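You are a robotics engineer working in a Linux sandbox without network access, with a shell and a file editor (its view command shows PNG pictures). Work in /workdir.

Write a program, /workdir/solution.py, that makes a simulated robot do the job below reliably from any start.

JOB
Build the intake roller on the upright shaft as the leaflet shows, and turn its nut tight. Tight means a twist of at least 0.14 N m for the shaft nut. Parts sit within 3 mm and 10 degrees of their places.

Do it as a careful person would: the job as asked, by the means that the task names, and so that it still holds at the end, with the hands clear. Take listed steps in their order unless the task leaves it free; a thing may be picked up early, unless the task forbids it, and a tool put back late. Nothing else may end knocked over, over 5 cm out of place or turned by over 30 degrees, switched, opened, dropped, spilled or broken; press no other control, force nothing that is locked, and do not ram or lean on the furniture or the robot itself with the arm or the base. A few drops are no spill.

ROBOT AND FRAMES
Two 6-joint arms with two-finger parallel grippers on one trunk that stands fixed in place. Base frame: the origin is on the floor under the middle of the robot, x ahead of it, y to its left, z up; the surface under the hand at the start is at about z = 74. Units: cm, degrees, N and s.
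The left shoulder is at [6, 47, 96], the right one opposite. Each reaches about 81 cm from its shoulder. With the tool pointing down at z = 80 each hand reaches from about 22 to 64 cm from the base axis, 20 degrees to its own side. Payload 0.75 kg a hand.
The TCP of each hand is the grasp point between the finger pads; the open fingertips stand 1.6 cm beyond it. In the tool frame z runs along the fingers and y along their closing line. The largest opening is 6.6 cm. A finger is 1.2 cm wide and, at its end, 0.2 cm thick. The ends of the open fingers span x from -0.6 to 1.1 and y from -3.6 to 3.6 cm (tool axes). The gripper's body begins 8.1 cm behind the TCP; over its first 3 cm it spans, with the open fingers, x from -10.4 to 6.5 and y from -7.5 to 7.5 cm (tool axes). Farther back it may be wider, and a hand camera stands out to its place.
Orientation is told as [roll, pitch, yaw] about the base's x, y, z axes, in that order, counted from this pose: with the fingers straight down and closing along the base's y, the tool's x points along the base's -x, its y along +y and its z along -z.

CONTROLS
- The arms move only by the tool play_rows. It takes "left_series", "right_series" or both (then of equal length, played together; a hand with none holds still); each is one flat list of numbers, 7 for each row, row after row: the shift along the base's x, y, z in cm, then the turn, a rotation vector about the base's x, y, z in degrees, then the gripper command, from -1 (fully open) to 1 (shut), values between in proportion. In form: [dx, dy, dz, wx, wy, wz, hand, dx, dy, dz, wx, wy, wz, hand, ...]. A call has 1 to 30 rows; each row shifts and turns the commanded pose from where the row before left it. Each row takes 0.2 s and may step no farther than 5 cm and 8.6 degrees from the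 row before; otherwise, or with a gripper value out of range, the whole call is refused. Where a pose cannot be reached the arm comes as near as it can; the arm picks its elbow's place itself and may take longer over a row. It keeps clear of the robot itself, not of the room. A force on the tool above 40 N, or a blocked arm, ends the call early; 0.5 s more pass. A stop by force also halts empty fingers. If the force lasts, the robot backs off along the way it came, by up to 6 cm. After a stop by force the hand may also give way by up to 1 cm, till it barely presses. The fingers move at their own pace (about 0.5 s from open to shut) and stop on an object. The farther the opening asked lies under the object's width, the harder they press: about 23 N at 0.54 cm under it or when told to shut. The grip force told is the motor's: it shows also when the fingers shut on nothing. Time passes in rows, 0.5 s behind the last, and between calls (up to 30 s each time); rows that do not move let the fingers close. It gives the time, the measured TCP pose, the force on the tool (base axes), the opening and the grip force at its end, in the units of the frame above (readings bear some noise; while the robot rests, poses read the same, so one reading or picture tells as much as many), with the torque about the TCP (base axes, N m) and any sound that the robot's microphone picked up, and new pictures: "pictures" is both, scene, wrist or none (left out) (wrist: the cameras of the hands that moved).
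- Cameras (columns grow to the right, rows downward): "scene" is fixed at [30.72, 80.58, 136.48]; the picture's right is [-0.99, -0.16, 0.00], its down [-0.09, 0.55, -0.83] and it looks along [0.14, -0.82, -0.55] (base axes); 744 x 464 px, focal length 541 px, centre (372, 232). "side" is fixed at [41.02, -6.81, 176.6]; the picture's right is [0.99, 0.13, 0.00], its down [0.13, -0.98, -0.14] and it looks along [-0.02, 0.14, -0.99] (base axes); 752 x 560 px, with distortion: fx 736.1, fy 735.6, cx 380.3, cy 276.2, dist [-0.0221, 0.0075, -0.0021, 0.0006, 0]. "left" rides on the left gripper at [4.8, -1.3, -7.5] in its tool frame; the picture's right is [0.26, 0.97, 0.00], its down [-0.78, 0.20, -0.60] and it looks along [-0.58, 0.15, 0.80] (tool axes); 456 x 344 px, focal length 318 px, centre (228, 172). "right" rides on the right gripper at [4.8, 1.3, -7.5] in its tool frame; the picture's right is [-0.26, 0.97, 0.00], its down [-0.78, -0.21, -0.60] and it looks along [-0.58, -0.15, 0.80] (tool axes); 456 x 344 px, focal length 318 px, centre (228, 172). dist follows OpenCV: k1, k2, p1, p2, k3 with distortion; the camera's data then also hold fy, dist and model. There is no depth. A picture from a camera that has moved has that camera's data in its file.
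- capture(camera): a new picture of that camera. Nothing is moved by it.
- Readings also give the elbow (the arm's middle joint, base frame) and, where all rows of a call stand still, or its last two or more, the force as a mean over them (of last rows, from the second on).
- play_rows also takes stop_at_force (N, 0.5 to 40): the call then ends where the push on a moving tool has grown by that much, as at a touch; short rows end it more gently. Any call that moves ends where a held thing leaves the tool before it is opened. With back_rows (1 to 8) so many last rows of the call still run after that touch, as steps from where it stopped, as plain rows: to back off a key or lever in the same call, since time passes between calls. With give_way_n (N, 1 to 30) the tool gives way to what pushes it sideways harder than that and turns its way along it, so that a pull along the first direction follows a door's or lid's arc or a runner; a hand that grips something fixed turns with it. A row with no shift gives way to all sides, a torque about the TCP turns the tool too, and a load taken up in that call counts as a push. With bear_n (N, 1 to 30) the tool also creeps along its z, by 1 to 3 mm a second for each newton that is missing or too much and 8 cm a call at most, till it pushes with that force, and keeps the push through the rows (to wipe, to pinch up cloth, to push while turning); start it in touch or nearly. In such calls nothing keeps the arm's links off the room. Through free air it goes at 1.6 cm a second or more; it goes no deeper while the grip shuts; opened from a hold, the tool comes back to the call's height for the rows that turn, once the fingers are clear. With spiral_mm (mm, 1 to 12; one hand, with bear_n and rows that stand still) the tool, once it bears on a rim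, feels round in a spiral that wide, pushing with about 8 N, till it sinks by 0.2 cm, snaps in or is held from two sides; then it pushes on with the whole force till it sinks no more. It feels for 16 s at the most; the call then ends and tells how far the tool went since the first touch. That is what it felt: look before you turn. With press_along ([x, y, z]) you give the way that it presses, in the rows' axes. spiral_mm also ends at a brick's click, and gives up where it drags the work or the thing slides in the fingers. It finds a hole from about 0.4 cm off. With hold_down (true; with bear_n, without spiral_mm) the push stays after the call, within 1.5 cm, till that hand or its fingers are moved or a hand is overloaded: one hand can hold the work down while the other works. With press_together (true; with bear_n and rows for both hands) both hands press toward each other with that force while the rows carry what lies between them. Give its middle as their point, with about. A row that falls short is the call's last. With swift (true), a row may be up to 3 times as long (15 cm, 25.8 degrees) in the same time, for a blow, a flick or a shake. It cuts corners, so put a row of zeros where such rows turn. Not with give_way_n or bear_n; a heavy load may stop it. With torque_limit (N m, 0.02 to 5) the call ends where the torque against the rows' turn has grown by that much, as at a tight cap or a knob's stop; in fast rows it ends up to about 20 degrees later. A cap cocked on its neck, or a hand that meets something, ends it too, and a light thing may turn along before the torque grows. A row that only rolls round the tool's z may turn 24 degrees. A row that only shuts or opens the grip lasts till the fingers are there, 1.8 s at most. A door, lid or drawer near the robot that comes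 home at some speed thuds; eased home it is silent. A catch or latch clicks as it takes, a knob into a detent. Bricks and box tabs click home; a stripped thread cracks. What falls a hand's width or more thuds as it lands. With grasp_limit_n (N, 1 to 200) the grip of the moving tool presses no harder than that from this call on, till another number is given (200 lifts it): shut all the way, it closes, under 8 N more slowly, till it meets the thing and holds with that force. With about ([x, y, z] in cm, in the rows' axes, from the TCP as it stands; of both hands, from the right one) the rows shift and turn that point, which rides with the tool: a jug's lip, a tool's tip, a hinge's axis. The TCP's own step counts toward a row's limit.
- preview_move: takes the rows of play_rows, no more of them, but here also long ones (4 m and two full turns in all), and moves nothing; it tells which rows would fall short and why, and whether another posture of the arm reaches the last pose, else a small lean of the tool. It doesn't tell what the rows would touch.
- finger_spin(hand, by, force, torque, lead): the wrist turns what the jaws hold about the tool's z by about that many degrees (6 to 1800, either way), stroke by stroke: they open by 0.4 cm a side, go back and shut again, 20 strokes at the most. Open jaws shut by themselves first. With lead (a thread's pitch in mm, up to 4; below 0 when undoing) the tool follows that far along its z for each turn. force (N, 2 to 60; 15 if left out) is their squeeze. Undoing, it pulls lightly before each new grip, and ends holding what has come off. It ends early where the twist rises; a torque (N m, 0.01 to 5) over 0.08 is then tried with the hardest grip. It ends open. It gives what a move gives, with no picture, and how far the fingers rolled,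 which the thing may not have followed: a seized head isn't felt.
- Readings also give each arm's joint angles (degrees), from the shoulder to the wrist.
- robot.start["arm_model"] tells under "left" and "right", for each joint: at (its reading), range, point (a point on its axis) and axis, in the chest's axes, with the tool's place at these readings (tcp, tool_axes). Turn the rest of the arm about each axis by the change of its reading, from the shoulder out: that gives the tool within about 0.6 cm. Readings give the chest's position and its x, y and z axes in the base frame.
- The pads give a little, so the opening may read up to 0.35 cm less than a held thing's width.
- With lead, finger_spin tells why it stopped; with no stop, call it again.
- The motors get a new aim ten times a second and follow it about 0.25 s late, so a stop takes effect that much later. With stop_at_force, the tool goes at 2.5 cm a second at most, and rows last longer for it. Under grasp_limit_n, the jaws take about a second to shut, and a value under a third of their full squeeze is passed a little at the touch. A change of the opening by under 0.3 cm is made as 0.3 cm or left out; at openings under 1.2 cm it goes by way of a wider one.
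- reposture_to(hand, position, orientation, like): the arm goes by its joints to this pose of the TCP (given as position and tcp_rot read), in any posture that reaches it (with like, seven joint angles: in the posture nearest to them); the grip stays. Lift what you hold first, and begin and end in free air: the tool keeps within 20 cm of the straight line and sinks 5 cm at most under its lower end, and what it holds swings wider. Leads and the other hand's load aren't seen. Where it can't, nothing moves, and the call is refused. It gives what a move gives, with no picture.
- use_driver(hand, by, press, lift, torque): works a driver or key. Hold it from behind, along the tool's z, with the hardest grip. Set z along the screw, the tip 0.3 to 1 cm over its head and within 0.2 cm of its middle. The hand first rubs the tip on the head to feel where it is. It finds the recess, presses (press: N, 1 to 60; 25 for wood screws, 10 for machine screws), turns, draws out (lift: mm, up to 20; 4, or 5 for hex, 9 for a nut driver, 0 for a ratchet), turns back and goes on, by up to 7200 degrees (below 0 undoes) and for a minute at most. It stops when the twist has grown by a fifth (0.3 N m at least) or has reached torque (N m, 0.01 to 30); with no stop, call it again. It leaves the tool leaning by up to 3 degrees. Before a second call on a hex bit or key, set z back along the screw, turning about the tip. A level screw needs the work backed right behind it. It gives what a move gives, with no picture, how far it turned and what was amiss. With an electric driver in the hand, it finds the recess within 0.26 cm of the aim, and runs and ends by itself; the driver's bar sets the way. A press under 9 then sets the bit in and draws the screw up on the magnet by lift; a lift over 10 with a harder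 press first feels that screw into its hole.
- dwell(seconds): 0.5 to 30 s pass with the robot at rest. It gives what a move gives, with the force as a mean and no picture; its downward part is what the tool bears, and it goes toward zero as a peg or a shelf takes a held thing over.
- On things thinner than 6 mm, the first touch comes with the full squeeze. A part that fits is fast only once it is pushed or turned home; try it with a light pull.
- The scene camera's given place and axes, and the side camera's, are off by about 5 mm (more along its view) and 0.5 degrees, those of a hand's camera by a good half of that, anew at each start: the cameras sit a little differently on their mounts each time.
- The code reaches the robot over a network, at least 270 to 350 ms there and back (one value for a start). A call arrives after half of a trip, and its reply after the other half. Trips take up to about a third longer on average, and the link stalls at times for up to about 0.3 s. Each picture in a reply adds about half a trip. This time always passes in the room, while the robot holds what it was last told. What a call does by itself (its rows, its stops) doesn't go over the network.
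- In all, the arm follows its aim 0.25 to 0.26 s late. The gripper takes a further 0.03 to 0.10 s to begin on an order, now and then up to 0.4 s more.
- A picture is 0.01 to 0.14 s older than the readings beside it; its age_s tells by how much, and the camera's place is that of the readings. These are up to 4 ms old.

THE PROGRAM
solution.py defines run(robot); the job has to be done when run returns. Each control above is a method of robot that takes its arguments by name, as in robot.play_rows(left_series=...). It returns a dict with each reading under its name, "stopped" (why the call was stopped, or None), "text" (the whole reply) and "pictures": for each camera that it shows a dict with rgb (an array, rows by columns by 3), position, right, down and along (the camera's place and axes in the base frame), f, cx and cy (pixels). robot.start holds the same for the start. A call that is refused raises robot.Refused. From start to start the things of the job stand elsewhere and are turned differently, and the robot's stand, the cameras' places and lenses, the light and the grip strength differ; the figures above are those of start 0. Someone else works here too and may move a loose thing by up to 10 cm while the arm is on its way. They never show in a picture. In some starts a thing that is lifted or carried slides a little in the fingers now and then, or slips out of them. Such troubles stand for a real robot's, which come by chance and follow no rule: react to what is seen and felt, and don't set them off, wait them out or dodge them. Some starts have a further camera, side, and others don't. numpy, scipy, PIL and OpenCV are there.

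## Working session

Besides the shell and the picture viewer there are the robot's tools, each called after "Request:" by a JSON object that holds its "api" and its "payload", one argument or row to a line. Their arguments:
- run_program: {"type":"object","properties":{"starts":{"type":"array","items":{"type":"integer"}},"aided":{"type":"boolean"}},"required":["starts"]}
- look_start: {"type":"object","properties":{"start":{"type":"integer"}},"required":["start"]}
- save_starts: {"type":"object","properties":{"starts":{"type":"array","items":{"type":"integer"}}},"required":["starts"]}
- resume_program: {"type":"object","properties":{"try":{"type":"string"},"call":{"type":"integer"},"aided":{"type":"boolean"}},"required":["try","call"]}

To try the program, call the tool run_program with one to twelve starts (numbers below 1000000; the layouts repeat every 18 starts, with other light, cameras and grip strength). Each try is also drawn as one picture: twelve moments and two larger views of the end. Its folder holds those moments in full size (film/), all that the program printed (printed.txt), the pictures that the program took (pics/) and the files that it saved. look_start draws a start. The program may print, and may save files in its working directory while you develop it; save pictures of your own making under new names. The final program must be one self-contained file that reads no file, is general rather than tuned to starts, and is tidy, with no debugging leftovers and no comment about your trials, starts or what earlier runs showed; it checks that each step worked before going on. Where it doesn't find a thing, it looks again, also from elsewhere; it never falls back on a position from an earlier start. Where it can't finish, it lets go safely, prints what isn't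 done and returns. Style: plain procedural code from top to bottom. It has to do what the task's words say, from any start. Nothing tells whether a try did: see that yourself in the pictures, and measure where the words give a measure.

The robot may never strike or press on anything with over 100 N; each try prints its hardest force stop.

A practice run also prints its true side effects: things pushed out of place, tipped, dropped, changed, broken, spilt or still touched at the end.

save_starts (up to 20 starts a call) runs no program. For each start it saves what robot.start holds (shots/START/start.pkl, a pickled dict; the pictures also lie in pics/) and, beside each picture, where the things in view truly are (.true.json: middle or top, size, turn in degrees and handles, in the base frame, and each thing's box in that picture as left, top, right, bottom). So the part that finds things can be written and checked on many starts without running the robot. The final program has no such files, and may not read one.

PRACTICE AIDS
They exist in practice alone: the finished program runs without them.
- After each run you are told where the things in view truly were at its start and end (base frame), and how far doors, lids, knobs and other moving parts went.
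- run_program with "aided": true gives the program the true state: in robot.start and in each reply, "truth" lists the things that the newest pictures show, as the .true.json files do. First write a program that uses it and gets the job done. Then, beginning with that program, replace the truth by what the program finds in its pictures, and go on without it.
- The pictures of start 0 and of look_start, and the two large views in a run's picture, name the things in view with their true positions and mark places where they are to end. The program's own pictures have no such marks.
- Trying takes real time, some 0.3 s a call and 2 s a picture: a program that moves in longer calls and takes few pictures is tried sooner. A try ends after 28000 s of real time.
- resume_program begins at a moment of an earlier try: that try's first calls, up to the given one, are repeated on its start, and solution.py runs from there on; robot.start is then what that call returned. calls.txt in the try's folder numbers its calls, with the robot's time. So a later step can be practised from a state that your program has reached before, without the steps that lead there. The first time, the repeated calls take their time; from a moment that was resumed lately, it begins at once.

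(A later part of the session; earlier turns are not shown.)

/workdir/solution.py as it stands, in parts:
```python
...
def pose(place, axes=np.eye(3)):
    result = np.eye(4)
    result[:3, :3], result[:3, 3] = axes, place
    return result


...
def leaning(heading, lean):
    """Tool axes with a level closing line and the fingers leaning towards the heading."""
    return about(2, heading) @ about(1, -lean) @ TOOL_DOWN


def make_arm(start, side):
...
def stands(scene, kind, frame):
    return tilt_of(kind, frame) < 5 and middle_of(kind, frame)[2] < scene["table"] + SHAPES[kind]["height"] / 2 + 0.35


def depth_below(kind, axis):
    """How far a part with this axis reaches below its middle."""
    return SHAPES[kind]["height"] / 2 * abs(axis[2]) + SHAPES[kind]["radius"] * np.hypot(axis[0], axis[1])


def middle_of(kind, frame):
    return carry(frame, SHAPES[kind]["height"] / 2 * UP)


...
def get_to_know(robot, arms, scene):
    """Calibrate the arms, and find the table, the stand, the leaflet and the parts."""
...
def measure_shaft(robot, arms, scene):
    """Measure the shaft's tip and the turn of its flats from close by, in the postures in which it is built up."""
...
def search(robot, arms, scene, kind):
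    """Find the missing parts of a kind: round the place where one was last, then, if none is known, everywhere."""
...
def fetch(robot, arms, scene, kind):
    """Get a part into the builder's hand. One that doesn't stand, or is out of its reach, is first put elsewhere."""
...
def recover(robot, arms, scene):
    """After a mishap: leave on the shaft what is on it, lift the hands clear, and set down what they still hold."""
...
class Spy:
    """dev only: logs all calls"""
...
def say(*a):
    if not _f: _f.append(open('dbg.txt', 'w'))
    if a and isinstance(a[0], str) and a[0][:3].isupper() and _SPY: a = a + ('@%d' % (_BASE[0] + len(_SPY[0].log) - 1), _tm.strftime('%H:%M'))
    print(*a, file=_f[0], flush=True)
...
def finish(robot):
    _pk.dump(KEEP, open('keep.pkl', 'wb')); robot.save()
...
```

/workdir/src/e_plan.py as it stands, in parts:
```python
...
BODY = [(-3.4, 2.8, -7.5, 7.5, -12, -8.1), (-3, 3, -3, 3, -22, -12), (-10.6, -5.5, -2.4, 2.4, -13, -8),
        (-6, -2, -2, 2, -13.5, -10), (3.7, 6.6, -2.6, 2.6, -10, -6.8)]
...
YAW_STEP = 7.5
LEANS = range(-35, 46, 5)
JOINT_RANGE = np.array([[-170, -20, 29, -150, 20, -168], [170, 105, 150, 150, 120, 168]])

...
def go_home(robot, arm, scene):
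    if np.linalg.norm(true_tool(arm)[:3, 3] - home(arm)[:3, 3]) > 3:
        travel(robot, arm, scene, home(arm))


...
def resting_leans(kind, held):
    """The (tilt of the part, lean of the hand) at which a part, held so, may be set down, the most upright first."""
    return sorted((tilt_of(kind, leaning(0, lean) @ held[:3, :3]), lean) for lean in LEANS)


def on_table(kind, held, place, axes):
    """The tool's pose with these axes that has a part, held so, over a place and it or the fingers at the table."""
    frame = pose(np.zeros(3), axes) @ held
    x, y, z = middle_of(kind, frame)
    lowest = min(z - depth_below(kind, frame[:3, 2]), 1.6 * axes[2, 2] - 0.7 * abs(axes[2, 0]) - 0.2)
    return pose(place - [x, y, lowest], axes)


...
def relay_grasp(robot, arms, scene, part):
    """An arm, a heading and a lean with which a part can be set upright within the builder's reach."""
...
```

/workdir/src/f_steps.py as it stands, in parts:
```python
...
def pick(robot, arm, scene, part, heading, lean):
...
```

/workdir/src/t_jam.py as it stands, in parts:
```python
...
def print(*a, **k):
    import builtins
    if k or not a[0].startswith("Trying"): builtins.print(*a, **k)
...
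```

```bash
cd /workdir; cat src/b_move.py; cat src/dev.py; cat src/t_drop.py
```

```text
# ---------------------------------------------------------------- moving

def take_reading(arm, reply):
    side = arm["side"]
    axes = Rotation.from_euler("xyz", reply[side + "_tcp_rot"], degrees=True).as_matrix() @ TOOL_DOWN
    arm["read"] = pose(reply[side + "_position"], axes)
    arm["angles"] = list(reply[side + "_joint angles"])
    arm["width"] = reply[side + "_width"]
    arm["twist"] = -np.dot(reply[side + "_moment"], axes[:, 2])
    arm["force"] = np.array(reply.get(side + "_mean force", reply[side + "_ft_force"]))  #DEV
    arm["squeeze"] = reply[side + "_gripper_force"]  #DEV


def holds(arm, kind):
    return abs(arm["width"] + 0.12 - 2 * SHAPES[kind]["radius"]) < 0.45


def play(robot, arm, aims, speed=4.0, rest=0, **options):
    """Lead the commanded pose through the aims, then rest for some rows. Gives the last reply."""
    rows, last = [], arm["aim"]
    for aim in aims:
        step = np.r_[aim[:3, 3] - last[:3, 3], turn_of(aim[:3, :3] @ last[:3, :3].T)]
        count = int(max(1, np.ceil(np.linalg.norm(step[:3]) / speed), np.ceil(np.linalg.norm(step[3:]) / 8.4)))
        rows += [np.r_[step / count, arm["grip"]]] * count
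        last = aim
    rows += [np.r_[np.zeros(6), arm["grip"]]] * rest
    for first in range(0, len(rows), 30):
        series = {arm["side"] + "_series": np.concatenate(rows[first:first + 30]).tolist()}
        reply = robot.play_rows(**series, **options)
        take_reading(arm, reply)
        if reply["stopped"] or "out of reach" in reply["text"]:
            say('STOPPED', reply['stopped'], extra(reply))
            arm["aim"] = forward(arm, inverse(arm, arm["read"]) + arm["lag"].mean(axis=0))[0]
            arm["unsure"] = True
            raise Mishap(str(reply["stopped"] or "the %s arm fell short" % arm["side"]).split(";")[0])
    arm["aim"] = last
    if arm["load"] is not None and arm["width"] < 0.5:
        raise Mishap("the %s has left the hand" % arm["load"]["kind"])
    return reply


def reposture(robot, arm, aim):
    """Go to a commanded pose by the joints, which also makes the command known exactly."""
    angles = Rotation.from_matrix(aim[:3, :3] @ TOOL_DOWN).as_euler("xyz", degrees=True)
    try:
        reply = robot.reposture_to(hand=arm["side"], position=aim[:3, 3].tolist(), orientation=angles.tolist(),
                                   like=arm["angles"])
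    except robot.Refused:
        raise Mishap("the %s arm cannot take up its posture" % arm["side"]) from None
    take_reading(arm, reply)
    arm["aim"], arm["unsure"] = aim, False


def follow(robot, arm, path, **options):
    """Move through joint readings. Each joint's command leads by the lag that it has shown in that direction."""
    aims, last = [], inverse(arm, arm["read"])
    for joints in path:
        moving = abs(joints - last) > LEAST_MOVE
        arm["way"], last = np.where(moving, joints > last, arm["way"]), np.where(moving, joints, last)
        aims.append(forward(arm, joints + arm["way"] * arm["lag"][0] + (1 - arm["way"]) * arm["lag"][1])[0])
    play(robot, arm, aims, **options)


def steer(robot, arm, tool, learn=0.6):
    """A short move to a true pose; in free air the lags are learnt. Gives the shift that is left over."""
    goal = joints_for(arm, tool)
    now = inverse(arm, arm["read"])  #DEV
    follow(robot, arm, [goal], speed=2.0, rest=1)
    left = goal - inverse(arm, arm["read"])
    say('  steer', goal - now, 'left', left, 'mm', 10 * (tool[:3, 3] - true_tool(arm)[:3, 3]), 'F', arm['force'], 'bend %.0f' % goal[2])
    arm["lag"] += learn * np.clip(left, -0.6, 0.6) * [arm["way"], 1 - arm["way"]]
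    return tool[:3, 3] - true_tool(arm)[:3, 3]


def go_up(robot, arm, rise):
    """Go straight up, as far as the arm reaches."""
    tool = true_tool(arm)
    path = [joints_for(arm, shifted(tool, step * UP)) for step in np.linspace(0, rise, 2 + int(abs(rise) / 1.5))[1:]]
    if rise > 0.2:
        follow(robot, arm, [joints for joints in path if joints[2] > 20], rest=1)


def set_opening(arm, width):
    arm["grip"] = float(np.clip(1 - 2 * width / FULL_OPENING, OPEN, SHUT))


def shut(robot, arm, force):
    arm["grip"] = SHUT
    play(robot, arm, [], rest=2, grasp_limit_n=force)


def let_go(robot, arm, width):
    arm["load"] = None
    set_opening(arm, width)
    play(robot, arm, [], rest=2)


def look(robot, arm):
    """A picture of the arm's camera, with the camera's true pose."""
    picture = play(robot, arm, [], rest=1, pictures="wrist")["pictures"][arm["side"]]
    view = {"rgb": np.asarray(picture["rgb"]), "f": picture["f"], "side": arm["side"], "wood": arm["wood"],
            "centre": np.array([picture["cx"], picture["cy"]]) - 0.5, "clear": arm["clear"],
            "joints": inverse(arm, camera_pose(picture) @ np.linalg.inv(arm["camera"]))}
    place_view(arm, view)
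    return view


def place_view(arm, view):
    view["tool"] = tool_at(arm, view["joints"])
    view["pose"] = view["tool"] @ arm["mount"] @ arm["camera"]


import pickle as _pk, time as _tm
class Spy:
    """dev only: logs all calls"""
    def __init__(s, robot):
        s._r = robot; s.start = robot.start; s.log = [('start', {}, s.thin(robot.start))]; s.Refused = robot.Refused
        _SPY[:] = [s]
    def thin(s, r):
        return dict(r, pictures={k: {a: b for a, b in p.items() if a != 'rgb'} for k, p in (r.get('pictures') or {}).items()})
    def __getattr__(s, name):
        f = getattr(s._r, name)
        def g(**kw):
            fake = name == 'play_rows' and s.inject(kw)
            r = f(**kw)
            if fake and not r['stopped']: r = dict(r, stopped='dev drop')
            pass; s.log.append((name, kw, s.thin(r)))
            for l in r['text'].split('\n'):
                if l.startswith('heard'): say('HEARD', l)
            return r
        return g
    drop_in = None
    def inject(s, kw):
        if s.drop_in is None: return False
        for arm in s.arms:
            key = arm['side'] + '_series'
            if key in kw and arm['load'] is not None:
                rows = np.reshape(kw[key], (-1, 7))
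                if s.drop_in >= len(rows):
                    s.drop_in -= len(rows); return False
                rows = np.vstack([rows, [0, 0, 0, 0, 0, 0, 1]])[:s.drop_in + 2]
                rows[s.drop_in:, 6] = max(1 - 2 * (arm['width'] + 0.9) / 6.6, -1)
                kw[key] = np.vstack([rows, [0, 0, 0, 0, 0, 0, 1]])[-30:].ravel().tolist()
                say('INJECT', arm['load']['kind'], true_tool(arm)[:3, 3], s.drop_in); s.drop_in = None
                return True
        return False
    def save(s):
        _pk.dump(s.log, open('log.pkl', 'wb'))
_f, _SPY = [], []
QUIET = True
def say(*a):
    if not _f: _f.append(open('dbg.txt', 'w'))
    if a and isinstance(a[0], str) and a[0][:3].isupper() and _SPY: a = a + ('@%d' % (_BASE[0] + len(_SPY[0].log) - 1), _tm.strftime('%H:%M'))
    print(*a, file=_f[0], flush=True)
np.set_printoptions(precision=2, suppress=True, linewidth=200)
KEEP = []
def keep(view, kind, frame):
    v = slim(view); v['rgb'] = cv2.imencode('.png', v['rgb'], [cv2.IMWRITE_PNG_COMPRESSION, 1])[1]; v['clear'] = np.packbits(v['clear'] > 0)
    KEEP.append((v, kind, frame)); say('   keep', len(KEEP) - 1)
def unkeep(v):
    rgb = cv2.imdecode(v['rgb'], 1)
    return dict(v, rgb=rgb, clear=np.unpackbits(v['clear'])[:rgb[..., 0].size].reshape(rgb.shape[:2]) > 0)
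def checkpoint(robot, name, state):
    say('CHECKPOINT', name)
    _pk.dump(state, open('ck_%s.pkl' % name, 'wb'))
_BASE = [0]
def finish(robot):
    _pk.dump(KEEP, open('keep.pkl', 'wb')); robot.save()
def extra(r): return [l[:200] for l in r['text'].split('\n') if not l.startswith(('right_', 'chest', 'left_', 'time'))]
def slim(v): return {k: x for k, x in v.items() if k in ('rgb', 'f', 'side', 'wood', 'centre', 'clear', 'joints', 'tool', 'pose')}
def dev_probe(robot, arm, on):
    if on and 'truth' in robot.start:
        r = play(robot, arm, [], rest=1, pictures='both')
        say('    truth', [(t['name'], t['yaw']) for t in r['truth'] if t['name'] in ('shaft nut', 'roller shaft', 'roller bearing', 'belt pulley')], 'twist %.2f' % arm['twist'])
def dev_undo(robot, arm, tools):
    if 'truth' not in robot.start: return
    say('UNDO')
    path = [joints_for(arm, t) for t in tools]
    follow(robot, arm, path[1:7]); steer(robot, arm, tools[6]); steer(robot, arm, tools[6]); shut(robot, arm, 40); dev_probe(robot, arm, True)
    for k in (5, 4, 3, 2, 1, 0, 1, 2, 3, 4, 5, 6, 7):
        follow(robot, arm, [path[k]]); say('  k', k, 'twist %.2f' % arm['twist']); dev_probe(robot, arm, True)
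    let_go(robot, arm, opening_for('nut')); dev_probe(robot, arm, True)
def dev_truth(robot):
    if 'truth' in robot.start:
        r = robot.capture(camera='scene')
        say('TRUTH', [(t['name'], t['centre'], t['tilt']) for t in r.get('truth', []) if t['name'] in ('belt pulley', 'black spacer', 'green intake wheel', 'orange star wheel', 'roller bearing', 'shaft nut')])
NAMES = {'belt pulley': 'pulley', 'black spacer': 'spacer', 'green intake wheel': 'wheel', 'orange star wheel': 'star', 'roller bearing': 'bearing', 'shaft nut': 'nut'}
def dev_odd(robot, scene):
    """the true parts that are neither standing on the table nor seated"""
    seen = {}
    for cam in ('scene',):
        for t in robot.capture(camera=cam).get('truth', []):
            if t['name'] in NAMES: seen[tuple(t['centre'])] = t
    odd = []
    for c, t in seen.items():
        k = NAMES[t['name']]; low = c[2] - SHAPES[k]['height'] / 2 - 74
        on = np.hypot(*(np.array(c) - scene['shaft'][:3, 3])[:2]) < 0.8
        if t['tilt'] > 4 and abs(t['tilt'] - 180) > 4 or t['tilt'] > 90 and k in ('bearing', 'nut') or (low > 0.25 and not on) or (on and low > stack_top(scene) + 0.3 and k != 'nut'): odd.append(t)
    return odd, list(seen.values())
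DEV = []

def dev_shaft(robot):
    pass
_S = {}
def dev_truth(robot):
    scene = _S['scene']
    odd, every = dev_odd(robot, scene)
    moved = [(NAMES[t['name']], t['centre'], t['tilt']) for t in every if not any(np.linalg.norm(np.array(t['centre']) - c) < 0.3 for c in _S['was'])]
    say('LANDED', 'odd' if odd else 'fine', moved, 'shaft', scene['shaft'][:2, 3], 'stack', stack_top(scene))
def print(*a, **k):
    import builtins
    if k or not a[0].startswith("Trying"): builtins.print(*a, **k)
def run(robot):
    robot = Spy(robot)  #DEV
    arms = [make_arm(robot.start, side) for side in ("left", "right")]
    scene = {"loose": [], "stack": [], "strangers": {}, "whim": 0.0}
    robot.arms = arms; _S.update(arms=arms, scene=scene)
    rng = np.random.default_rng(int(abs(robot.start['left_position'][0]) * 1000) + 1)
    try:
        get_to_know(robot, arms, scene)
        scene["last seen"] = scene["shaft"][:3, 3]
        measure_shaft(robot, arms, scene)
        for k, kind in enumerate(list(ORDER)):
            checkpoint(robot, str(k), (arms, scene))  #DEV
            _S['was'] = [np.array(t['centre']) for t in dev_odd(robot, scene)[1]]
            robot.drop_in = int(rng.integers(8, 30)) if rng.random() < 0.6 or k >= 7 else None
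            if kind == 'nut':
                globals()['tighten'] = lambda *a: 0.0
            add_part(robot, arms, scene, kind)
        for arm in arms:
            go_home(robot, arm, scene)
    except (Trouble, Mishap) as trouble:
        print("Not done:", trouble)
    finally:
        finish(robot)
```

```bash
cd /workdir; for s in 214 217 226; do echo == $s; ls runs/033_start$s; grep -n -i -B3 -A1 'left the tool' runs/033_start$s/calls.txt | cut -c1-250 | head -12; done; sed -n 1,5p runs/033_start214/calls.txt | cut -c1-250; grep -v '^  steer' runs/034_start8/dbg.txt | grep -n -A22 'PICK bearing' | head -60 | cut -c1-200
```

```text
== 214
calls.txt
film
film.png
pics
printed.txt
solution.py
== 217
calls.txt
film
film.png
pics
printed.txt
solution.py
== 226
calls.txt
film
film.png
pics
printed.txt
solution.py
1 1.7 s reposture_to
2 3.6 s reposture_to
3 5.0 s play_rows
4 6.1 s play_rows
5 7.9 s play_rows
318:PICK bearing right 34 10 tilt 0 @451 03:52
319-travel 4 2.4 [ 51.35 -21.68  80.3 ]
320-see bearing [0.01 0.02 0.03] 0.86
321-   keep 95
322-see bearing [-0.    0.01  0.03] 0.88
323-   keep 96
324-see bearing [ 0.17 -0.   -0.01] 0.86
325-   keep 97
326-load bearing [-0.02  0.03 -0.01] [-0.05 -0.21 -0.16] 0.86 held [-0.08 -0.07  1.84] 2.72
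327-   keep 98
328-travel 3 2.4 [45.76 -7.23 95.64]
329-STOPPED stopped in row 4 (right hand): the held thing left the tool; the commanded pose is now the measured one ["right joints allow a turn about the tool's z of: [180.0, -170.0]", 'stopped in row
330-MISHAP stopped in row 4 (right hand): the held thing left the tool @464 03:52
331-TRUTH [('belt pulley', [46.0, -7.0, 78.4], 0), ('black spacer', [46.0, -7.0, 86.7], 0), ('green intake wheel', [46.0, -7.0, 88.5], 0), ('black spacer', [46.1, -7.0, 80.1], 0), ('orange star wheel'
332-travel 3 2.4 [45.06 -7.73 95.01]
333-on shaft? bearing rate 0.00 None
334-   keep 99
335-travel 2 2.4 [44.84 -6.68 95.01]
336-on shaft? bearing rate 0.00 None
337-   keep 100
338-travel 2 2.4 [45.06 -7.73 95.91]
339-travel 2 2.4 [45.89 -8.22 95.91]
340-travel 2 2.4 [44.82 -6.79 95.91]
--
351:PICK bearing right 21 10 tilt 0 @490 03:54
352-travel 2 2.4 [ 51.04 -20.27  80.38]
353-see bearing [-0.   -0.01  0.01] 0.92
354-   keep 103
355-see bearing [-0.01  0.01  0.  ] 0.86
356-   keep 104
357-see bearing [ 0.02  0.05 -0.01] 0.8
358-   keep 105
359-load bearing [ 0.01 -0.   -0.  ] [ 0.02 -0.76  0.11] 0.83 held [ 0.02 -0.02  1.91] 2.75
360-   keep 106
361-travel 3 2.4 [45.82 -7.08 95.74]
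362-load bearing [ 0.   -0.   -0.01] [ 0.02 -0.44 -0.01] 0.82 held [ 0.03 -0.03  1.91] 2.75
363-   keep 107
364-load bearing [ 0.01  0.   -0.01] [-0.01 -0.02  0.08] 0.8 held [ 0.03 -0.03  1.9 ] 2.75
365-   keep 108
366-JAM bearing [-0.11 -0.11  0.  ] 0 @509 03:55
367-load bearing [-0. -0. -0.] [ 0.01 -0.18 -0.13] 0.81 held [ 0.04 -0.03  1.89] 2.75
368-   keep 109
369-entered 15.980072764418836
370-   shaft [('pulley', [-0.1, -0.0, 4.0], 0), ('bearing', [-0.1, -0.1, 16.0], 0), ('shaft', [-0.1, -0.0, 8.6], 0)]
371-load bearing [0. 0. 0.] [-0.01  0.09  0.06] 0.8 held [ 0.03 -0.03  1.89] 2.75
372-   keep 110
373-   shaft [('pulley', [-0.1, -0.0, 3.9], 0), ('bearing', [-0.1, -0.0, 16.7], 1), ('shaft', [-0.1, -0.0, 8.5], 0)]
```

```bash
cd /workdir; for s in 214 217 226; do echo == $s; ls runs/033_start$s/pics | grep png | wc -l; ls runs/033_start$s/pics | grep png | sed -n '20,24p'; grep -n reposture runs/033_start$s/calls.txt; cat runs/033_start$s/printed.txt; done; cat mont.py
```

```text
== 214
133
044_right.png
047_right.png
049_right.png
052_right.png
054_right.png
1:1 1.7 s reposture_to
2:2 3.6 s reposture_to
75:75 136.7 s reposture_to
Trying again: stopped in row 4 (right hand): the held thing left the tool.
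The nut bears a twist of 0.22 N m.
The roller is built.
== 217
134
044_right.png
046_right.png
049_right.png
052_right.png
054_right.png
1:1 2.1 s reposture_to
2:2 3.9 s reposture_to
93:93 185.1 s reposture_to
Trying again: the pulley is not where it was.
Trying again: stopped in row 4 (right hand): the held thing left the tool.
The nut bears a twist of 0.25 N m.
The roller is built.
== 226
138
044_right.png
046_right.png
049_right.png
051_right.png
054_right.png
1:1 1.7 s reposture_to
2:2 3.5 s reposture_to
420:420 629.0 s reposture_to
Trying again: the spacer is not where it was.
Trying again: stopped in row 4 (left hand): the held thing left the tool.
The nut bears a twist of 0.19 N m.
The roller is built.
import sys,cv2,numpy as np,os
def mont(files,out,cols=3,scale=1.3,rot=False):
    ims=[]
    for f in files:
        im=cv2.imread(f) if isinstance(f,str) else f
        if rot: im=im[::-1,::-1]
        im=cv2.resize(im,(int(456*scale),int(344*scale)),interpolation=cv2.INTER_CUBIC)
        if isinstance(f,str): cv2.putText(im,os.path.basename(f)[:-4],(4,16),0,.55,(255,255,0),1)
        ims.append(im)
    while len(ims)%cols: ims.append(ims[0]*0)
    cv2.imwrite(out,np.vstack([np.hstack(ims[i:i+cols]) for i in range(0,len(ims),cols)]))
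if __name__=='__main__':
    mont(sys.argv[5:],sys.argv[1],int(sys.argv[2]),float(sys.argv[3]),int(sys.argv[4]))
```

```bash
cd /workdir; cat > t37.py <<'E'
import re,glob,numpy as np
for f in sorted(glob.glob('runs/0[23][0-9]_*/dbg.txt')):
    if f[5:8] not in ('029','030','034','028','031'): continue
    prev=''; n=0
    L=[l for l in open(f) if not l.startswith(('  steer','   keep'))]
    for i,l in enumerate(L):
        if l.startswith('PICK'): pick=l.strip(); n=0
        if l.startswith('load'):
            n+=1
            v=[np.array(x.split(),float) for x in re.findall(r'\[([^\]]*)\]',l)]
            if n<=2 and (np.linalg.norm(v[0])>0.13):
                print(f[5:-8],pick[5:30],n,l.strip()[5:120])
E
python3 t37.py | cut -c1-200 | head -60; ls runs/033_start226/pics | grep png | awk -F_ '$1>400 && $1<430'
```

```text
029_start100 spacer left -179 25 tilt  1 spacer [0.12 0.09 0.2 ] [-0.01  0.12  0.09] 0.89 held [ 0.28 -0.05  2.02] 2.09
029_start100 wheel left -83 25 tilt 0  2 wheel [-0.06  0.03  0.16] [ 1.03 -0.44  2.91] 0.76 held [0.46 0.02 1.91] 4.95
029_start106 spacer right 76 20 tilt 0 2 spacer [ 0.09 -0.01  0.27] [ 0.15  0.79 -0.81] 0.84 held [ 0.28 -0.01  2.07] 2.09
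029_start106 spacer right 107 20 tilt  2 spacer [ 0.07 -0.01  0.19] [-0.13  3.87  0.75] 0.82 held [ 0.18 -0.01  1.98] 2.09
029_start90 bearing right 42 10 tilt  1 bearing [ 0.13  0.02 -0.04] [-2.45 -1.95 -3.2 ] 0.84 held [-0.12 -0.02  1.8 ] 2.89
029_start90 nut left -120 10 tilt 0 @ 2 nut [0.09 0.   0.24] [ 0.21  1.3  -0.55] 0.77 held [ 0.18 -0.03  2.02] 2.52
029_start98 spacer right 46 10 tilt 0 2 spacer [0.17 0.01 0.21] [-0.06  0.05  0.13] 0.86 held [-0.05 -0.01  1.92] 2.11
030_start110 spacer right 90 5 tilt 0  1 spacer [-0.1  -0.11  0.06] [ 0.61 -1.5  -0.58] 0.84 held [-0.17 -0.08  1.97] 2.1
030_start110 nut right 84 15 tilt 0 @4 2 nut [ 0.04  0.04 -0.13] [-0.5  -1.33  1.82] 0.75 held [ 0.17 -0.15  2.06] 2.48
030_start113 star left 0 30 tilt 0 @22 1 star [ 0.09 -0.04  0.1 ] [-2.32 -0.17 -4.4 ] 0.76 held [0.37 0.05 2.02] 5.64
030_start113 nut left -105 30 tilt 0 @ 1 nut [0.24 0.05 0.07] [-0.08  0.01  0.66] 0.92 held [ 0.4  -0.02  2.14] 2.53
030_start122 star right 102 35 tilt 0  1 star [ 0.18 -0.05  0.01] [-0.   -0.19  0.22] 0.72 held [0.48 0.09 1.96] 5.68
030_start125 pulley right 148 10 tilt  1 pulley [0.02 0.05 0.15] [ 0.12 -0.83  0.09] 0.64 held [ 0.21 -0.07  1.76] 3.99
030_start125 wheel right 130 10 tilt 0 1 wheel [0.09 0.09 0.08] [-0.02  0.25 -0.21] 0.64 held [ 0.2  -0.06  1.91] 4.97
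030_start125 spacer right 63 30 tilt 0 1 spacer [ 0.12 -0.01  0.06] [ 0.03 -0.02 -0.29] 0.87 held [0.4  0.06 2.09] 2.11
030_start41 wheel left -117 30 tilt 0 1 wheel [-0.12  0.08  0.05] [ 0.19 -0.05 -0.16] 0.84 held [0.49 0.02 1.87] 5.0
030_start45 pulley right 45 0 tilt 0  1 pulley [-0.09  0.05  0.17] [ 0.26 -1.39 -1.33] 0.66 held [-0.27 -0.03  1.73] 4.03
030_start45 nut right 61 5 tilt 0 @35 1 nut [-0.08  0.04  0.17] [-0.19  0.53  0.24] 0.67 held [-0.03  0.    1.84] 2.51
031_start0 pulley left -90 10 tilt 0 2 pulley [-0.2   0.02  0.25] [-0.15 -9.31  1.18] 0.79 held [-0.    0.    1.89] 4.05
031_start0 star right 5 0 tilt 0 @20 2 star [ 0.12 -0.    0.06] [ 0.23  0.22 -9.41] 0.7 held [0.06 0.02 1.8 ] 5.56
031_start45 bearing right 114 0 tilt  1 bearing [-0.54  0.02  0.61] [ -0.01 -10.75  -0.17] 0.62 held [-0.08 -0.06  1.64] 2.72
034_start0 star left -60 10 tilt 0 @ 2 star [ 0.22 -0.    0.03] [ 0.56 -0.14  3.43] 0.8 held [ 0.06 -0.02  1.97] 5.67
034_start213 bearing left 60 -35 tilt  1 bearing [-0.61 -0.07  0.53] [ -0.87 -18.23  -4.17] 0.44 held [0.04 0.12 1.37] 3.07
034_start213 bearing left 60 -35 tilt  2 bearing [-0.82 -0.04  0.55] [-1.48 22.99 -4.82] 0.44 held [0.04 0.12 1.37] 3.07
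034_start213 bearing left 34 -35 tilt  2 bearing [-0.63  0.03  0.88] [ 0.62 21.77 -1.04] 0.43 held [0.14 0.12 1.38] 3.06
034_start3 pulley left -70 5 tilt 0  1 pulley [-0.03  0.03 -0.13] [ 1.65 -0.45  0.26] 0.61 held [-0.27 -0.09  1.72] 3.97
034_start3 pulley left -70 5 tilt 0  2 pulley [-0.17  0.08  0.22] [-1.33 -1.   -1.44] 0.82 held [-0.3  -0.06  1.58] 3.97
034_start8 pulley right 56 15 tilt 0 2 pulley [-0.33 -0.02  0.25] [ -0.07 -12.57  -2.02] 0.83 held [ 0.08 -0.03  1.88] 4.06
034_start8 spacer right 31 10 tilt 0 2 spacer [0.16 0.02 0.15] [-0.71  3.77  1.87] 0.81 held [ 0.09 -0.05  2.03] 2.08
034_start8 wheel right 76 10 tilt 0  1 wheel [ 0.02 -0.04  0.62] [-0.03 -0.74  0.22] 0.75 held [0.01 0.   1.82] 4.99
403_left.png
406_left.png
408_left.png
412_left.png
419_left.png
423_left.png
427_right.png
```

```bash
cd /workdir; grep -n "def tilt_of" -A8 src/*.py | head -30; grep -n "def stands" -A8 src/*.py; grep -n "def joints_for" -B2 -A14 src/a_kin.py; grep -n "def inverse" -A26 src/a_kin.py; cat mk.sh
```

```text
src/d_wfind.py:165:def tilt_of(kind, frame):
src/d_wfind.py-166-    """The angle by which a part is off from standing the right way up."""
src/d_wfind.py-167-    return np.degrees(np.arccos(np.clip(frame[2, 2] if "over" in SHAPES[kind] else abs(frame[2, 2]), -1, 1)))
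src/d_wfind.py-168-
src/d_wfind.py-169-
src/d_wfind.py-170-def stands(scene, kind, frame):
src/d_wfind.py-171-    return tilt_of(kind, frame) < 5 and middle_of(kind, frame)[2] < scene["table"] + SHAPES[kind]["height"] / 2 + 0.35
src/d_wfind.py-172-
src/d_wfind.py-173-
src/d_wfind.py:170:def stands(scene, kind, frame):
src/d_wfind.py-171-    return tilt_of(kind, frame) < 5 and middle_of(kind, frame)[2] < scene["table"] + SHAPES[kind]["height"] / 2 + 0.35
src/d_wfind.py-172-
src/d_wfind.py-173-
src/d_wfind.py-174-def depth_below(kind, axis):
src/d_wfind.py-175-    """How far a part with this axis reaches below its middle."""
src/d_wfind.py-176-    return SHAPES[kind]["height"] / 2 * abs(axis[2]) + SHAPES[kind]["radius"] * np.hypot(axis[0], axis[1])
src/d_wfind.py-177-
src/d_wfind.py-178-
111-
112-
113:def joints_for(arm, tool):
114-    """The joint readings at a true tool pose."""
115-    return inverse(arm, shifted(tool, -arm["shift"])) - arm["offsets"]
116-
117-
118-def true_tool(arm):
119-    return tool_at(arm, inverse(arm, arm["read"]))
120-
121-
122-def camera_pose(picture):
123-    axes = np.array([picture["right"], picture["down"], picture["along"]]).T
124-    return pose(picture["position"], Rotation.from_matrix(axes).as_matrix())
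125-
126-
96:def inverse(arm, tool):
97-    """The joints for a tool pose, elbow up; the elbow's bend is 0 where the pose is out of reach."""
98-    upper, fore, hand = arm["links"]
99-    x, y, z = tool[:3, 3] - hand * tool[:3, 2] - arm["shoulder"]
100-    bend = np.arccos(np.clip((x * x + y * y + z * z - upper ** 2 - fore ** 2) / (2 * upper * fore), -1, 1))
101-    shoulder = np.arctan2(np.hypot(x, y), z) - np.arctan2(fore * np.sin(bend), upper + fore * np.cos(bend))
102-    joints = np.degrees([np.arctan2(y, x), shoulder, bend])
103-    m = (about(2, joints[0]) @ about(1, joints[1] + joints[2])).T @ tool[:3, :3]
104-    wrist = [np.arctan2(m[1, 2], m[0, 2]), np.arccos(np.clip(m[2, 2], -1, 1)), np.arctan2(m[2, 1], -m[2, 0])]
105-    return np.r_[joints, np.degrees(wrist)]
106-
107-
108-def tool_at(arm, joints):
109-    """The true tool pose at these joint readings."""
110-    return shifted(forward(arm, joints + arm["offsets"])[0], arm["shift"])
111-
112-
113-def joints_for(arm, tool):
114-    """The joint readings at a true tool pose."""
115-    return inverse(arm, shifted(tool, -arm["shift"])) - arm["offsets"]
116-
117-
118-def true_tool(arm):
119-    return tool_at(arm, inverse(arm, arm["read"]))
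120-
121-
122-def camera_pose(picture):
#!/bin/sh
cd /workdir && cat src/[a-r]_*.py src/dev.py src/$1 > solution.py && python3 -m py_compile solution.py
```

```bash
cd /workdir; python3 - <<'E'
p='src/e_plan.py'; s=open(p).read()
s=s.replace('''LEANS = range(-35, 46, 5)
''','''LEANS, STEEP_LEANS = range(-35, 46, 5), (75, 80)
''')
s=s.replace('''    """The (tilt of the part, lean of the hand) at which a part, held so, may be set down, the most upright first."""
    return sorted((tilt_of(kind, leaning(0, lean) @ held[:3, :3]), lean) for lean in LEANS)
''','''    """The (tilt of the part, lean of the hand) at which a part, held so, may be set down, the most upright first.
    A bearing topples back off its rim, so one that is upside down has to be turned over in one go."""
    for leans in (LEANS, (*LEANS, *STEEP_LEANS)):
        options = sorted((tilt_of(kind, leaning(0, lean) @ held[:3, :3]), lean) for lean in leans)
        if kind != "bearing" or options[0][0] < 65:
            break
    return options
''')
s=s.replace('''    """The tool's pose with these axes that has a part, held so, over a place and it or the fingers at the table."""
    frame = pose(np.zeros(3), axes) @ held
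    x, y, z = middle_of(kind, frame)
    lowest = min(z - depth_below(kind, frame[:3, 2]), 1.6 * axes[2, 2] - 0.7 * abs(axes[2, 0]) - 0.2)
''','''    """The tool's pose with these axes that has a part, held so, over a place and it or the hand at the table."""
    frame = pose(np.zeros(3), axes) @ held
    x, y, z = middle_of(kind, frame)
    body = (np.reshape(BODY, (-1, 3, 2)) * axes[2, :, None]).min(axis=2).sum(axis=1).min()
    lowest = min(z - depth_below(kind, frame[:3, 2]), 1.6 * axes[2, 2] - 0.7 * abs(axes[2, 0]) - 0.2, body - 0.8)
''')
open(p,'w').write(s)
E
cat > src/t_flip.py <<'E'

_S = {}
_tilt = tilt_of
def tilt_of(kind, frame):
    return 180 - _tilt(kind, frame) if _S.get('flip') else _tilt(kind, frame)
def bearing_truth(robot, what):
    t = robot.capture(camera='scene').get('truth', []) + robot.capture(camera='left').get('truth', []) + robot.capture(camera='right').get('truth', [])
    t = [(x['centre'], x['tilt']) for x in t if x['name'] == 'roller bearing'][:1]
    say('BEARING', what, t)
_set_down = set_down
def set_down(robot, arm, scene):
    _set_down(robot, arm, scene); bearing_truth(robot, 'set down, flip %s' % _S.get('flip'))
def print(*a, **k):
    import builtins
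    if k or not a[0].startswith("Trying"): builtins.print(*a, **k)
def run(robot):
    robot = Spy(robot)
    arms = [make_arm(robot.start, side) for side in ("left", "right")]
    scene = {"loose": [], "stack": [], "strangers": {}, "whim": 0.0}
    try:
        get_to_know(robot, arms, scene)
        measure_shaft(robot, arms, scene)
        for k in range(3):
            try:
                search(robot, arms, scene, 'bearing')
                for arm in arms: go_home(robot, arm, scene)
                part = [p for p in scene['loose'] if p['kind'] == 'bearing'][0]
                if stands(scene, 'bearing', part['frame']):
                    _S['flip'] = True
                    arm, heading, lean = relay_grasp(robot, arms, scene, part)
                    _S['flip'] = False
                    pick(robot, arm, scene, part, heading, lean)
                    _S['flip'] = True
                    set_down(robot, arm, scene)
                    _S['flip'] = False
                fetch(robot, arms, scene, 'bearing')
                say('FETCHED')
                set_down(robot, scene['builder'], scene)
            except Mishap as mishap:
                _S['flip'] = False
                say('MISHAP', mishap); recover(robot, arms, scene)
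        for arm in arms:
            go_home(robot, arm, scene)
    except (Trouble, Mishap) as trouble:
        print("Not done:", trouble)
    finally:
        finish(robot)
E
./mk.sh t_flip.py
```

```text
(no output)
```

Request:
{"api": "run_program", "payload": {
  "starts": [213,0,5,9,16,1],
  "aided": true
}}

```text
start 213: the program ran to its end; ended at 427 s after 203 calls; force stops 0; side effects: none; picture: runs/035_start213/film.png
truly, at the start (base frame, cm): belt pulley middle [36.8, 16.0, 74.8], turned 173.0 degrees; black spacer middle [35.7, 26.0, 74.8], turned -133.0 degrees; green intake wheel middle [41.3, 31.7, 75.0], turned 89.0 degrees; black spacer middle [47.2, 11.1, 74.8], turned 12.0 degrees; orange star wheel middle [33.8, 3.6, 74.7], turned 175.0 degrees; black spacer middle [28.3, -5.4, 74.8], turned -6.0 degrees; green intake wheel middle [45.1, -8.1, 75.0], turned 171.0 degrees; roller bearing middle [61.0, 6.1, 74.4], turned 126.0 degrees; shaft nut middle [46.7, 16.2, 74.7], turned 85.0 degrees; roller shaft middle [46.0, 3.0, 83.0], turned -90.0 degrees; output carrier middle [39.5, 41.0, 75.8], turned -50.0 degrees; cover nut middle [32.0, 45.0, 74.8], turned -90.0 degrees; output bearing middle [40.0, 49.5, 74.5], turned -90.0 degrees; gearbox cover middle [51.0, 44.5, 74.4], turned -95.0 degrees; cover nut middle [32.5, 52.0, 74.8], turned -90.0 degrees; worn wheel middle [43.0, -37.0, 75.7], turned -90.0 degrees
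truly, at the end (base frame, cm): belt pulley middle [36.8, 16.0, 74.8], turned 173.0 degrees; black spacer middle [35.7, 26.0, 74.8], turned -133.0 degrees; green intake wheel middle [41.3, 31.7, 75.0], turned 89.0 degrees; black spacer middle [47.2, 11.1, 74.8], turned 12.0 degrees; orange star wheel middle [33.8, 3.6, 74.7], turned 175.0 degrees; black spacer middle [28.3, -5.4, 74.8], turned -6.0 degrees; green intake wheel middle [45.1, -8.1, 75.0], turned 171.0 degrees; roller bearing middle [52.6, 24.1, 74.4], turned -27.0 degrees; shaft nut middle [46.7, 16.2, 74.7], turned 85.0 degrees; cover nut middle [32.0, 45.0, 74.8], turned -90.0 degrees; output carrier middle [39.5, 41.0, 75.8], turned -50.0 degrees; cover nut middle [32.5, 52.0, 74.8], turned -90.0 degrees; axle nut middle [47.0, -52.0, 82.4], turned -90.0 degrees; worn wheel middle [43.0, -37.0, 75.7], turned -90.0 degrees; output bearing middle [40.0, 49.5, 74.5], turned -90.0 degrees; red fork leg middle [47.0, -54.2, 81.2], turned -89.0 degrees

start 0: the program ran to its end; ended at 448 s after 217 calls; force stops 0; side effects: none; picture: runs/035_start0/film.png
truly, at the start (base frame, cm): belt pulley middle [39.5, 0.5, 74.8], turned -178.0 degrees; black spacer middle [29.9, 10.8, 74.8], turned 72.0 degrees; green intake wheel middle [47.5, 20.9, 75.0], turned 156.0 degrees; black spacer middle [56.9, 36.2, 74.8], turned -22.0 degrees; orange star wheel middle [48.3, -15.5, 74.7], turned -85.0 degrees; black spacer middle [56.2, 31.5, 74.8], turned 69.0 degrees; green intake wheel middle [58.0, 6.0, 75.0], turned 90.0 degrees; roller bearing middle [49.8, -5.3, 74.4], turned -108.0 degrees; shaft nut middle [26.1, 6.1, 74.7], turned 123.0 degrees; roller shaft middle [46.0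, 8.0, 83.0], turned -90.0 degrees; worn wheel middle [43.0, -32.0, 75.7], turned -90.0 degrees; output carrier middle [39.5, 46.0, 75.8], turned -50.0 degrees; cover nut middle [32.0, 50.0, 74.8], turned -90.0 degrees; axle nut middle [47.0, -47.0, 82.4], turned -90.0 degrees
truly, at the end (base frame, cm): belt pulley middle [39.5, 0.5, 74.8], turned -178.0 degrees; black spacer middle [29.9, 10.8, 74.8], turned 72.0 degrees; green intake wheel middle [47.5, 20.9, 75.0], turned 156.0 degrees; black spacer middle [56.9, 36.2, 74.8], turned -22.0 degrees; orange star wheel middle [48.3, -15.5, 74.7], turned -85.0 degrees; black spacer middle [56.2, 31.5, 74.8], turned 69.0 degrees; green intake wheel middle [58.0, 6.0, 75.0], turned 90.0 degrees; roller bearing middle [33.5, 2.5, 74.4], turned -76.0 degrees; shaft nut middle [26.1, 6.1, 74.7], turned 123.0 degrees; axle nut middle [47.0, -47.0, 82.4], turned -90.0 degrees; cover nut middle [32.0, 50.0, 74.8], turned -90.0 degrees; red fork leg middle [47.0, -49.2, 81.2], turned -89.0 degrees; output carrier middle [39.5, 46.0, 75.8], turned -50.0 degrees; worn wheel middle [43.0, -32.0, 75.7], turned -90.0 degrees; new wheel middle [47.0, -47.0, 78.9], turned -90.0 degrees; gearbox cover middle [51.0, 49.5, 74.4], turned -95.0 degrees

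start 5: the program ran to its end; ended at 716 s after 346 calls; force stops 0; side effects: none; picture: runs/035_start5/film.png
truly, at the start (base frame, cm): belt pulley middle [34.7, -15.1, 74.8], turned 34.0 degrees; black spacer middle [62.0, 24.0, 74.8], turned 152.0 degrees; green intake wheel middle [37.1, 5.5, 75.0], turned 51.0 degrees; black spacer middle [54.6, 25.9, 74.8], turned 93.0 degrees; orange star wheel middle [45.3, -16.9, 74.7], turned -166.0 degrees; black spacer middle [41.8, 17.3, 74.8], turned -156.0 degrees; green intake wheel middle [42.1, 24.7, 75.0], turned 78.0 degrees; roller bearing middle [45.5, 11.1, 74.4], turned -130.0 degrees; shaft nut middle [59.4, -12.2, 74.7], turned 159.0 degrees; roller shaft middle [51.0, 3.0, 83.0], turned -90.0 degrees
truly, at the end (base frame, cm): belt pulley middle [34.7, -15.1, 74.8], turned 34.0 degrees; black spacer middle [62.0, 24.0, 74.8], turned 152.0 degrees; green intake wheel middle [37.1, 5.5, 75.0], turned 51.0 degrees; black spacer middle [54.6, 25.9, 74.8], turned 93.0 degrees; orange star wheel middle [45.3, -16.9, 74.7], turned -166.0 degrees; black spacer middle [41.8, 17.3, 74.8], turned -156.0 degrees; green intake wheel middle [42.1, 24.7, 75.0], turned 78.0 degrees; roller bearing middle [49.9, 18.9, 74.4], turned 57.0 degrees; shaft nut middle [59.4, -12.2, 74.7], turned 159.0 degrees; cover nut middle [37.0, 45.0, 74.8], turned -90.0 degrees; cover nut middle [37.5, 52.0, 74.8], turned -90.0 degrees; output carrier middle [44.5, 41.0, 75.8], turned -50.0 degrees; worn wheel middle [48.0, -37.0, 75.7], turned -90.0 degrees; axle nut middle [52.0, -52.0, 82.4], turned -90.0 degrees; output bearing middle [45.0, 49.5, 74.5], turned -90.0 degrees; planet gear middle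 [38.0, 58.5, 74.5], turned -90.0 degrees

start 9: the program ran to its end; ended at 563 s after 269 calls; force stops 0; side effects: none; picture: runs/035_start9/film.png
truly, at the start (base frame, cm): belt pulley middle [27.3, -26.5, 74.8], turned 104.0 degrees; black spacer middle [53.8, -7.1, 74.8], turned -169.0 degrees; green intake wheel middle [51.7, -32.4, 75.0], turned -66.0 degrees; black spacer middle [45.3, -36.6, 74.8], turned -68.0 degrees; orange star wheel middle [59.7, -19.6, 74.7], turned -163.0 degrees; black spacer middle [35.9, -26.0, 74.8], turned 31.0 degrees; green intake wheel middle [53.5, 5.4, 75.0], turned 151.0 degrees; roller bearing middle [44.3, -12.7, 74.4], turned -48.0 degrees; shaft nut middle [33.7, -9.1, 74.7], turned 171.0 degrees; roller shaft middle [46.0, -22.0, 83.0], turned -90.0 degrees; output carrier middle [39.5, 16.0, 75.8], turned -50.0 degrees; cover nut middle [32.0, 20.0, 74.8], turned -90.0 degrees; cover nut middle [32.5, 27.0, 74.8], turned -90.0 degrees; worn wheel middle [43.0, -62.0, 75.7], turned -90.0 degrees; output bearing middle [40.0, 24.5, 74.5], turned -90.0 degrees; gearbox cover middle [51.0, 19.5, 74.4], turned -95.0 degrees
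truly, at the end (base frame, cm): belt pulley middle [27.3, -26.5, 74.8], turned 104.0 degrees; black spacer middle [53.8, -7.1, 74.8], turned -169.0 degrees; green intake wheel middle [51.7, -32.4, 75.0], turned -66.0 degrees; black spacer middle [45.3, -36.6, 74.8], turned -68.0 degrees; orange star wheel middle [59.7, -19.6, 74.7], turned -163.0 degrees; black spacer middle [35.9, -26.0, 74.8], turned 31.0 degrees; green intake wheel middle [53.5, 5.4, 75.0], turned 151.0 degrees; roller bearing middle [42.7, -11.0, 74.4], turned -20.0 degrees; shaft nut middle [33.7, -9.1, 74.7], turned 171.0 degrees; planet gear middle [33.0, 33.5, 74.5], turned -90.0 degrees; cover nut middle [32.5, 27.0, 74.8], turned -90.0 degrees; steering motor middle [47.0, 36.0, 79.6], turned -90.0 degrees; cover nut middle [32.0, 20.0, 74.8], turned -90.0 degrees; roller shaft middle [46.0, -22.0, 83.0], turned -90.0 degrees; output bearing middle [40.0, 24.5, 74.5], turned -90.0 degrees; planet cage middle [39.5, 56.0, 75.2], turned -75.0 degrees

start 16: the program ran to its end; ended at 724 s after 348 calls; force stops 0; side effects: none; picture: runs/035_start16/film.png
truly, at the start (base frame, cm): belt pulley middle [34.7, -9.1, 74.8], turned 83.0 degrees; black spacer middle [45.2, 20.0, 74.8], turned -106.0 degrees; green intake wheel middle [45.7, 9.0, 75.0], turned 177.0 degrees; black spacer middle [47.0, -17.9, 74.8], turned 173.0 degrees; orange star wheel middle [55.1, 5.5, 74.7], turned -96.0 degrees; black spacer middle [52.6, -32.5, 74.8], turned -44.0 degrees; green intake wheel middle [33.5, 9.0, 75.0], turned -48.0 degrees; roller bearing middle [65.3, -19.4, 74.4], turned -105.0 degrees; shaft nut middle [42.4, -2.7, 74.7], turned 26.0 degrees; roller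 shaft middle [51.0, -7.0, 83.0], turned -90.0 degrees; worn wheel middle [48.0, -47.0, 75.7], turned -90.0 degrees; cover nut middle [37.0, 35.0, 74.8], turned -90.0 degrees; output carrier middle [44.5, 31.0, 75.8], turned -50.0 degrees
truly, at the end (base frame, cm): belt pulley middle [34.7, -9.1, 74.8], turned 83.0 degrees; black spacer middle [45.2, 20.0, 74.8], turned -106.0 degrees; green intake wheel middle [45.7, 9.0, 75.0], turned 177.0 degrees; black spacer middle [47.0, -17.9, 74.8], turned 173.0 degrees; orange star wheel middle [55.1, 5.5, 74.7], turned -96.0 degrees; black spacer middle [52.6, -32.5, 74.8], turned -44.0 degrees; green intake wheel middle [33.5, 9.0, 75.0], turned -48.0 degrees; roller bearing middle [50.0, -24.9, 74.4], turned 66.0 degrees; shaft nut middle [42.4, -2.7, 74.7], turned 26.0 degrees; cover nut middle [37.0, 35.0, 74.8], turned -90.0 degrees; cover nut middle [37.5, 42.0, 74.8], turned -90.0 degrees; planet gear middle [38.0, 48.5, 74.5], turned -90.0 degrees; output bearing middle [45.0, 39.5, 74.5], turned -90.0 degrees; output carrier middle [44.5, 31.0, 75.8], turned -50.0 degrees; worn wheel middle [48.0, -47.0, 75.7], turned -90.0 degrees; steering motor middle [52.0, 51.0, 79.6], turned -90.0 degrees

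start 1: the program ran to its end; ended at 517 s after 280 calls; force stops 0; side effects: none; picture: runs/035_start1/film.png
truly, at the start (base frame, cm): belt pulley middle [43.8, 8.4, 74.8], turned -105.0 degrees; black spacer middle [44.6, -5.8, 74.8], turned -60.0 degrees; green intake wheel middle [30.9, -13.4, 75.0], turned 8.0 degrees; black spacer middle [19.2, 1.1, 74.8], turned -105.0 degrees; orange star wheel middle [37.4, -22.0, 74.7], turned -103.0 degrees; black spacer middle [27.7, 18.2, 74.8], turned 122.0 degrees; green intake wheel middle [45.6, -12.5, 75.0], turned 16.0 degrees; roller bearing middle [23.9, -20.6, 74.4], turned 27.0 degrees; shaft nut middle [43.7, -0.2, 74.7], turned -163.0 degrees; roller shaft middle [36.0, -2.0, 83.0], turned -90.0 degrees; roller leaflet middle [65.6, 5.6, 87.3], turned -94.0 degrees; output carrier middle [29.5, 36.0, 75.8], turned -50.0 degrees; worn wheel middle [33.0, -42.0, 75.7], turned -90.0 degrees; gearbox cover middle [41.0, 39.5, 74.4], turned -95.0 degrees; cover nut middle [22.0, 40.0, 74.8], turned -90.0 degrees; output bearing middle [30.0, 44.5, 74.5], turned -90.0 degrees
truly, at the end (base frame, cm): belt pulley middle [43.8, 8.4, 74.8], turned -105.0 degrees; black spacer middle [44.6, -5.8, 74.8], turned -60.0 degrees; green intake wheel middle [30.9, -13.4, 75.0], turned 8.0 degrees; black spacer middle [19.2, 1.1, 74.8], turned -105.0 degrees; orange star wheel middle [37.4, -22.0, 74.7], turned -103.0 degrees; black spacer middle [27.7, 18.2, 74.8], turned 122.0 degrees; green intake wheel middle [45.6, -12.5, 75.0], turned 16.0 degrees; roller bearing middle [28.3, -22.4, 74.4], turned 35.0 degrees; shaft nut middle [43.7, -0.2, 74.7], turned -163.0 degrees; cover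 nut middle [22.0, 40.0, 74.8], turned -90.0 degrees; output carrier middle [29.5, 36.0, 75.8], turned -50.0 degrees; cover nut middle [22.5, 47.0, 74.8], turned -90.0 degrees; worn wheel middle [33.0, -42.0, 75.7], turned -90.0 degrees; output bearing middle [30.0, 44.5, 74.5], turned -90.0 degrees; axle nut middle [37.0, -57.0, 82.4], turned -90.0 degrees; planet gear middle [23.0, 53.5, 74.5], turned -90.0 degrees
```

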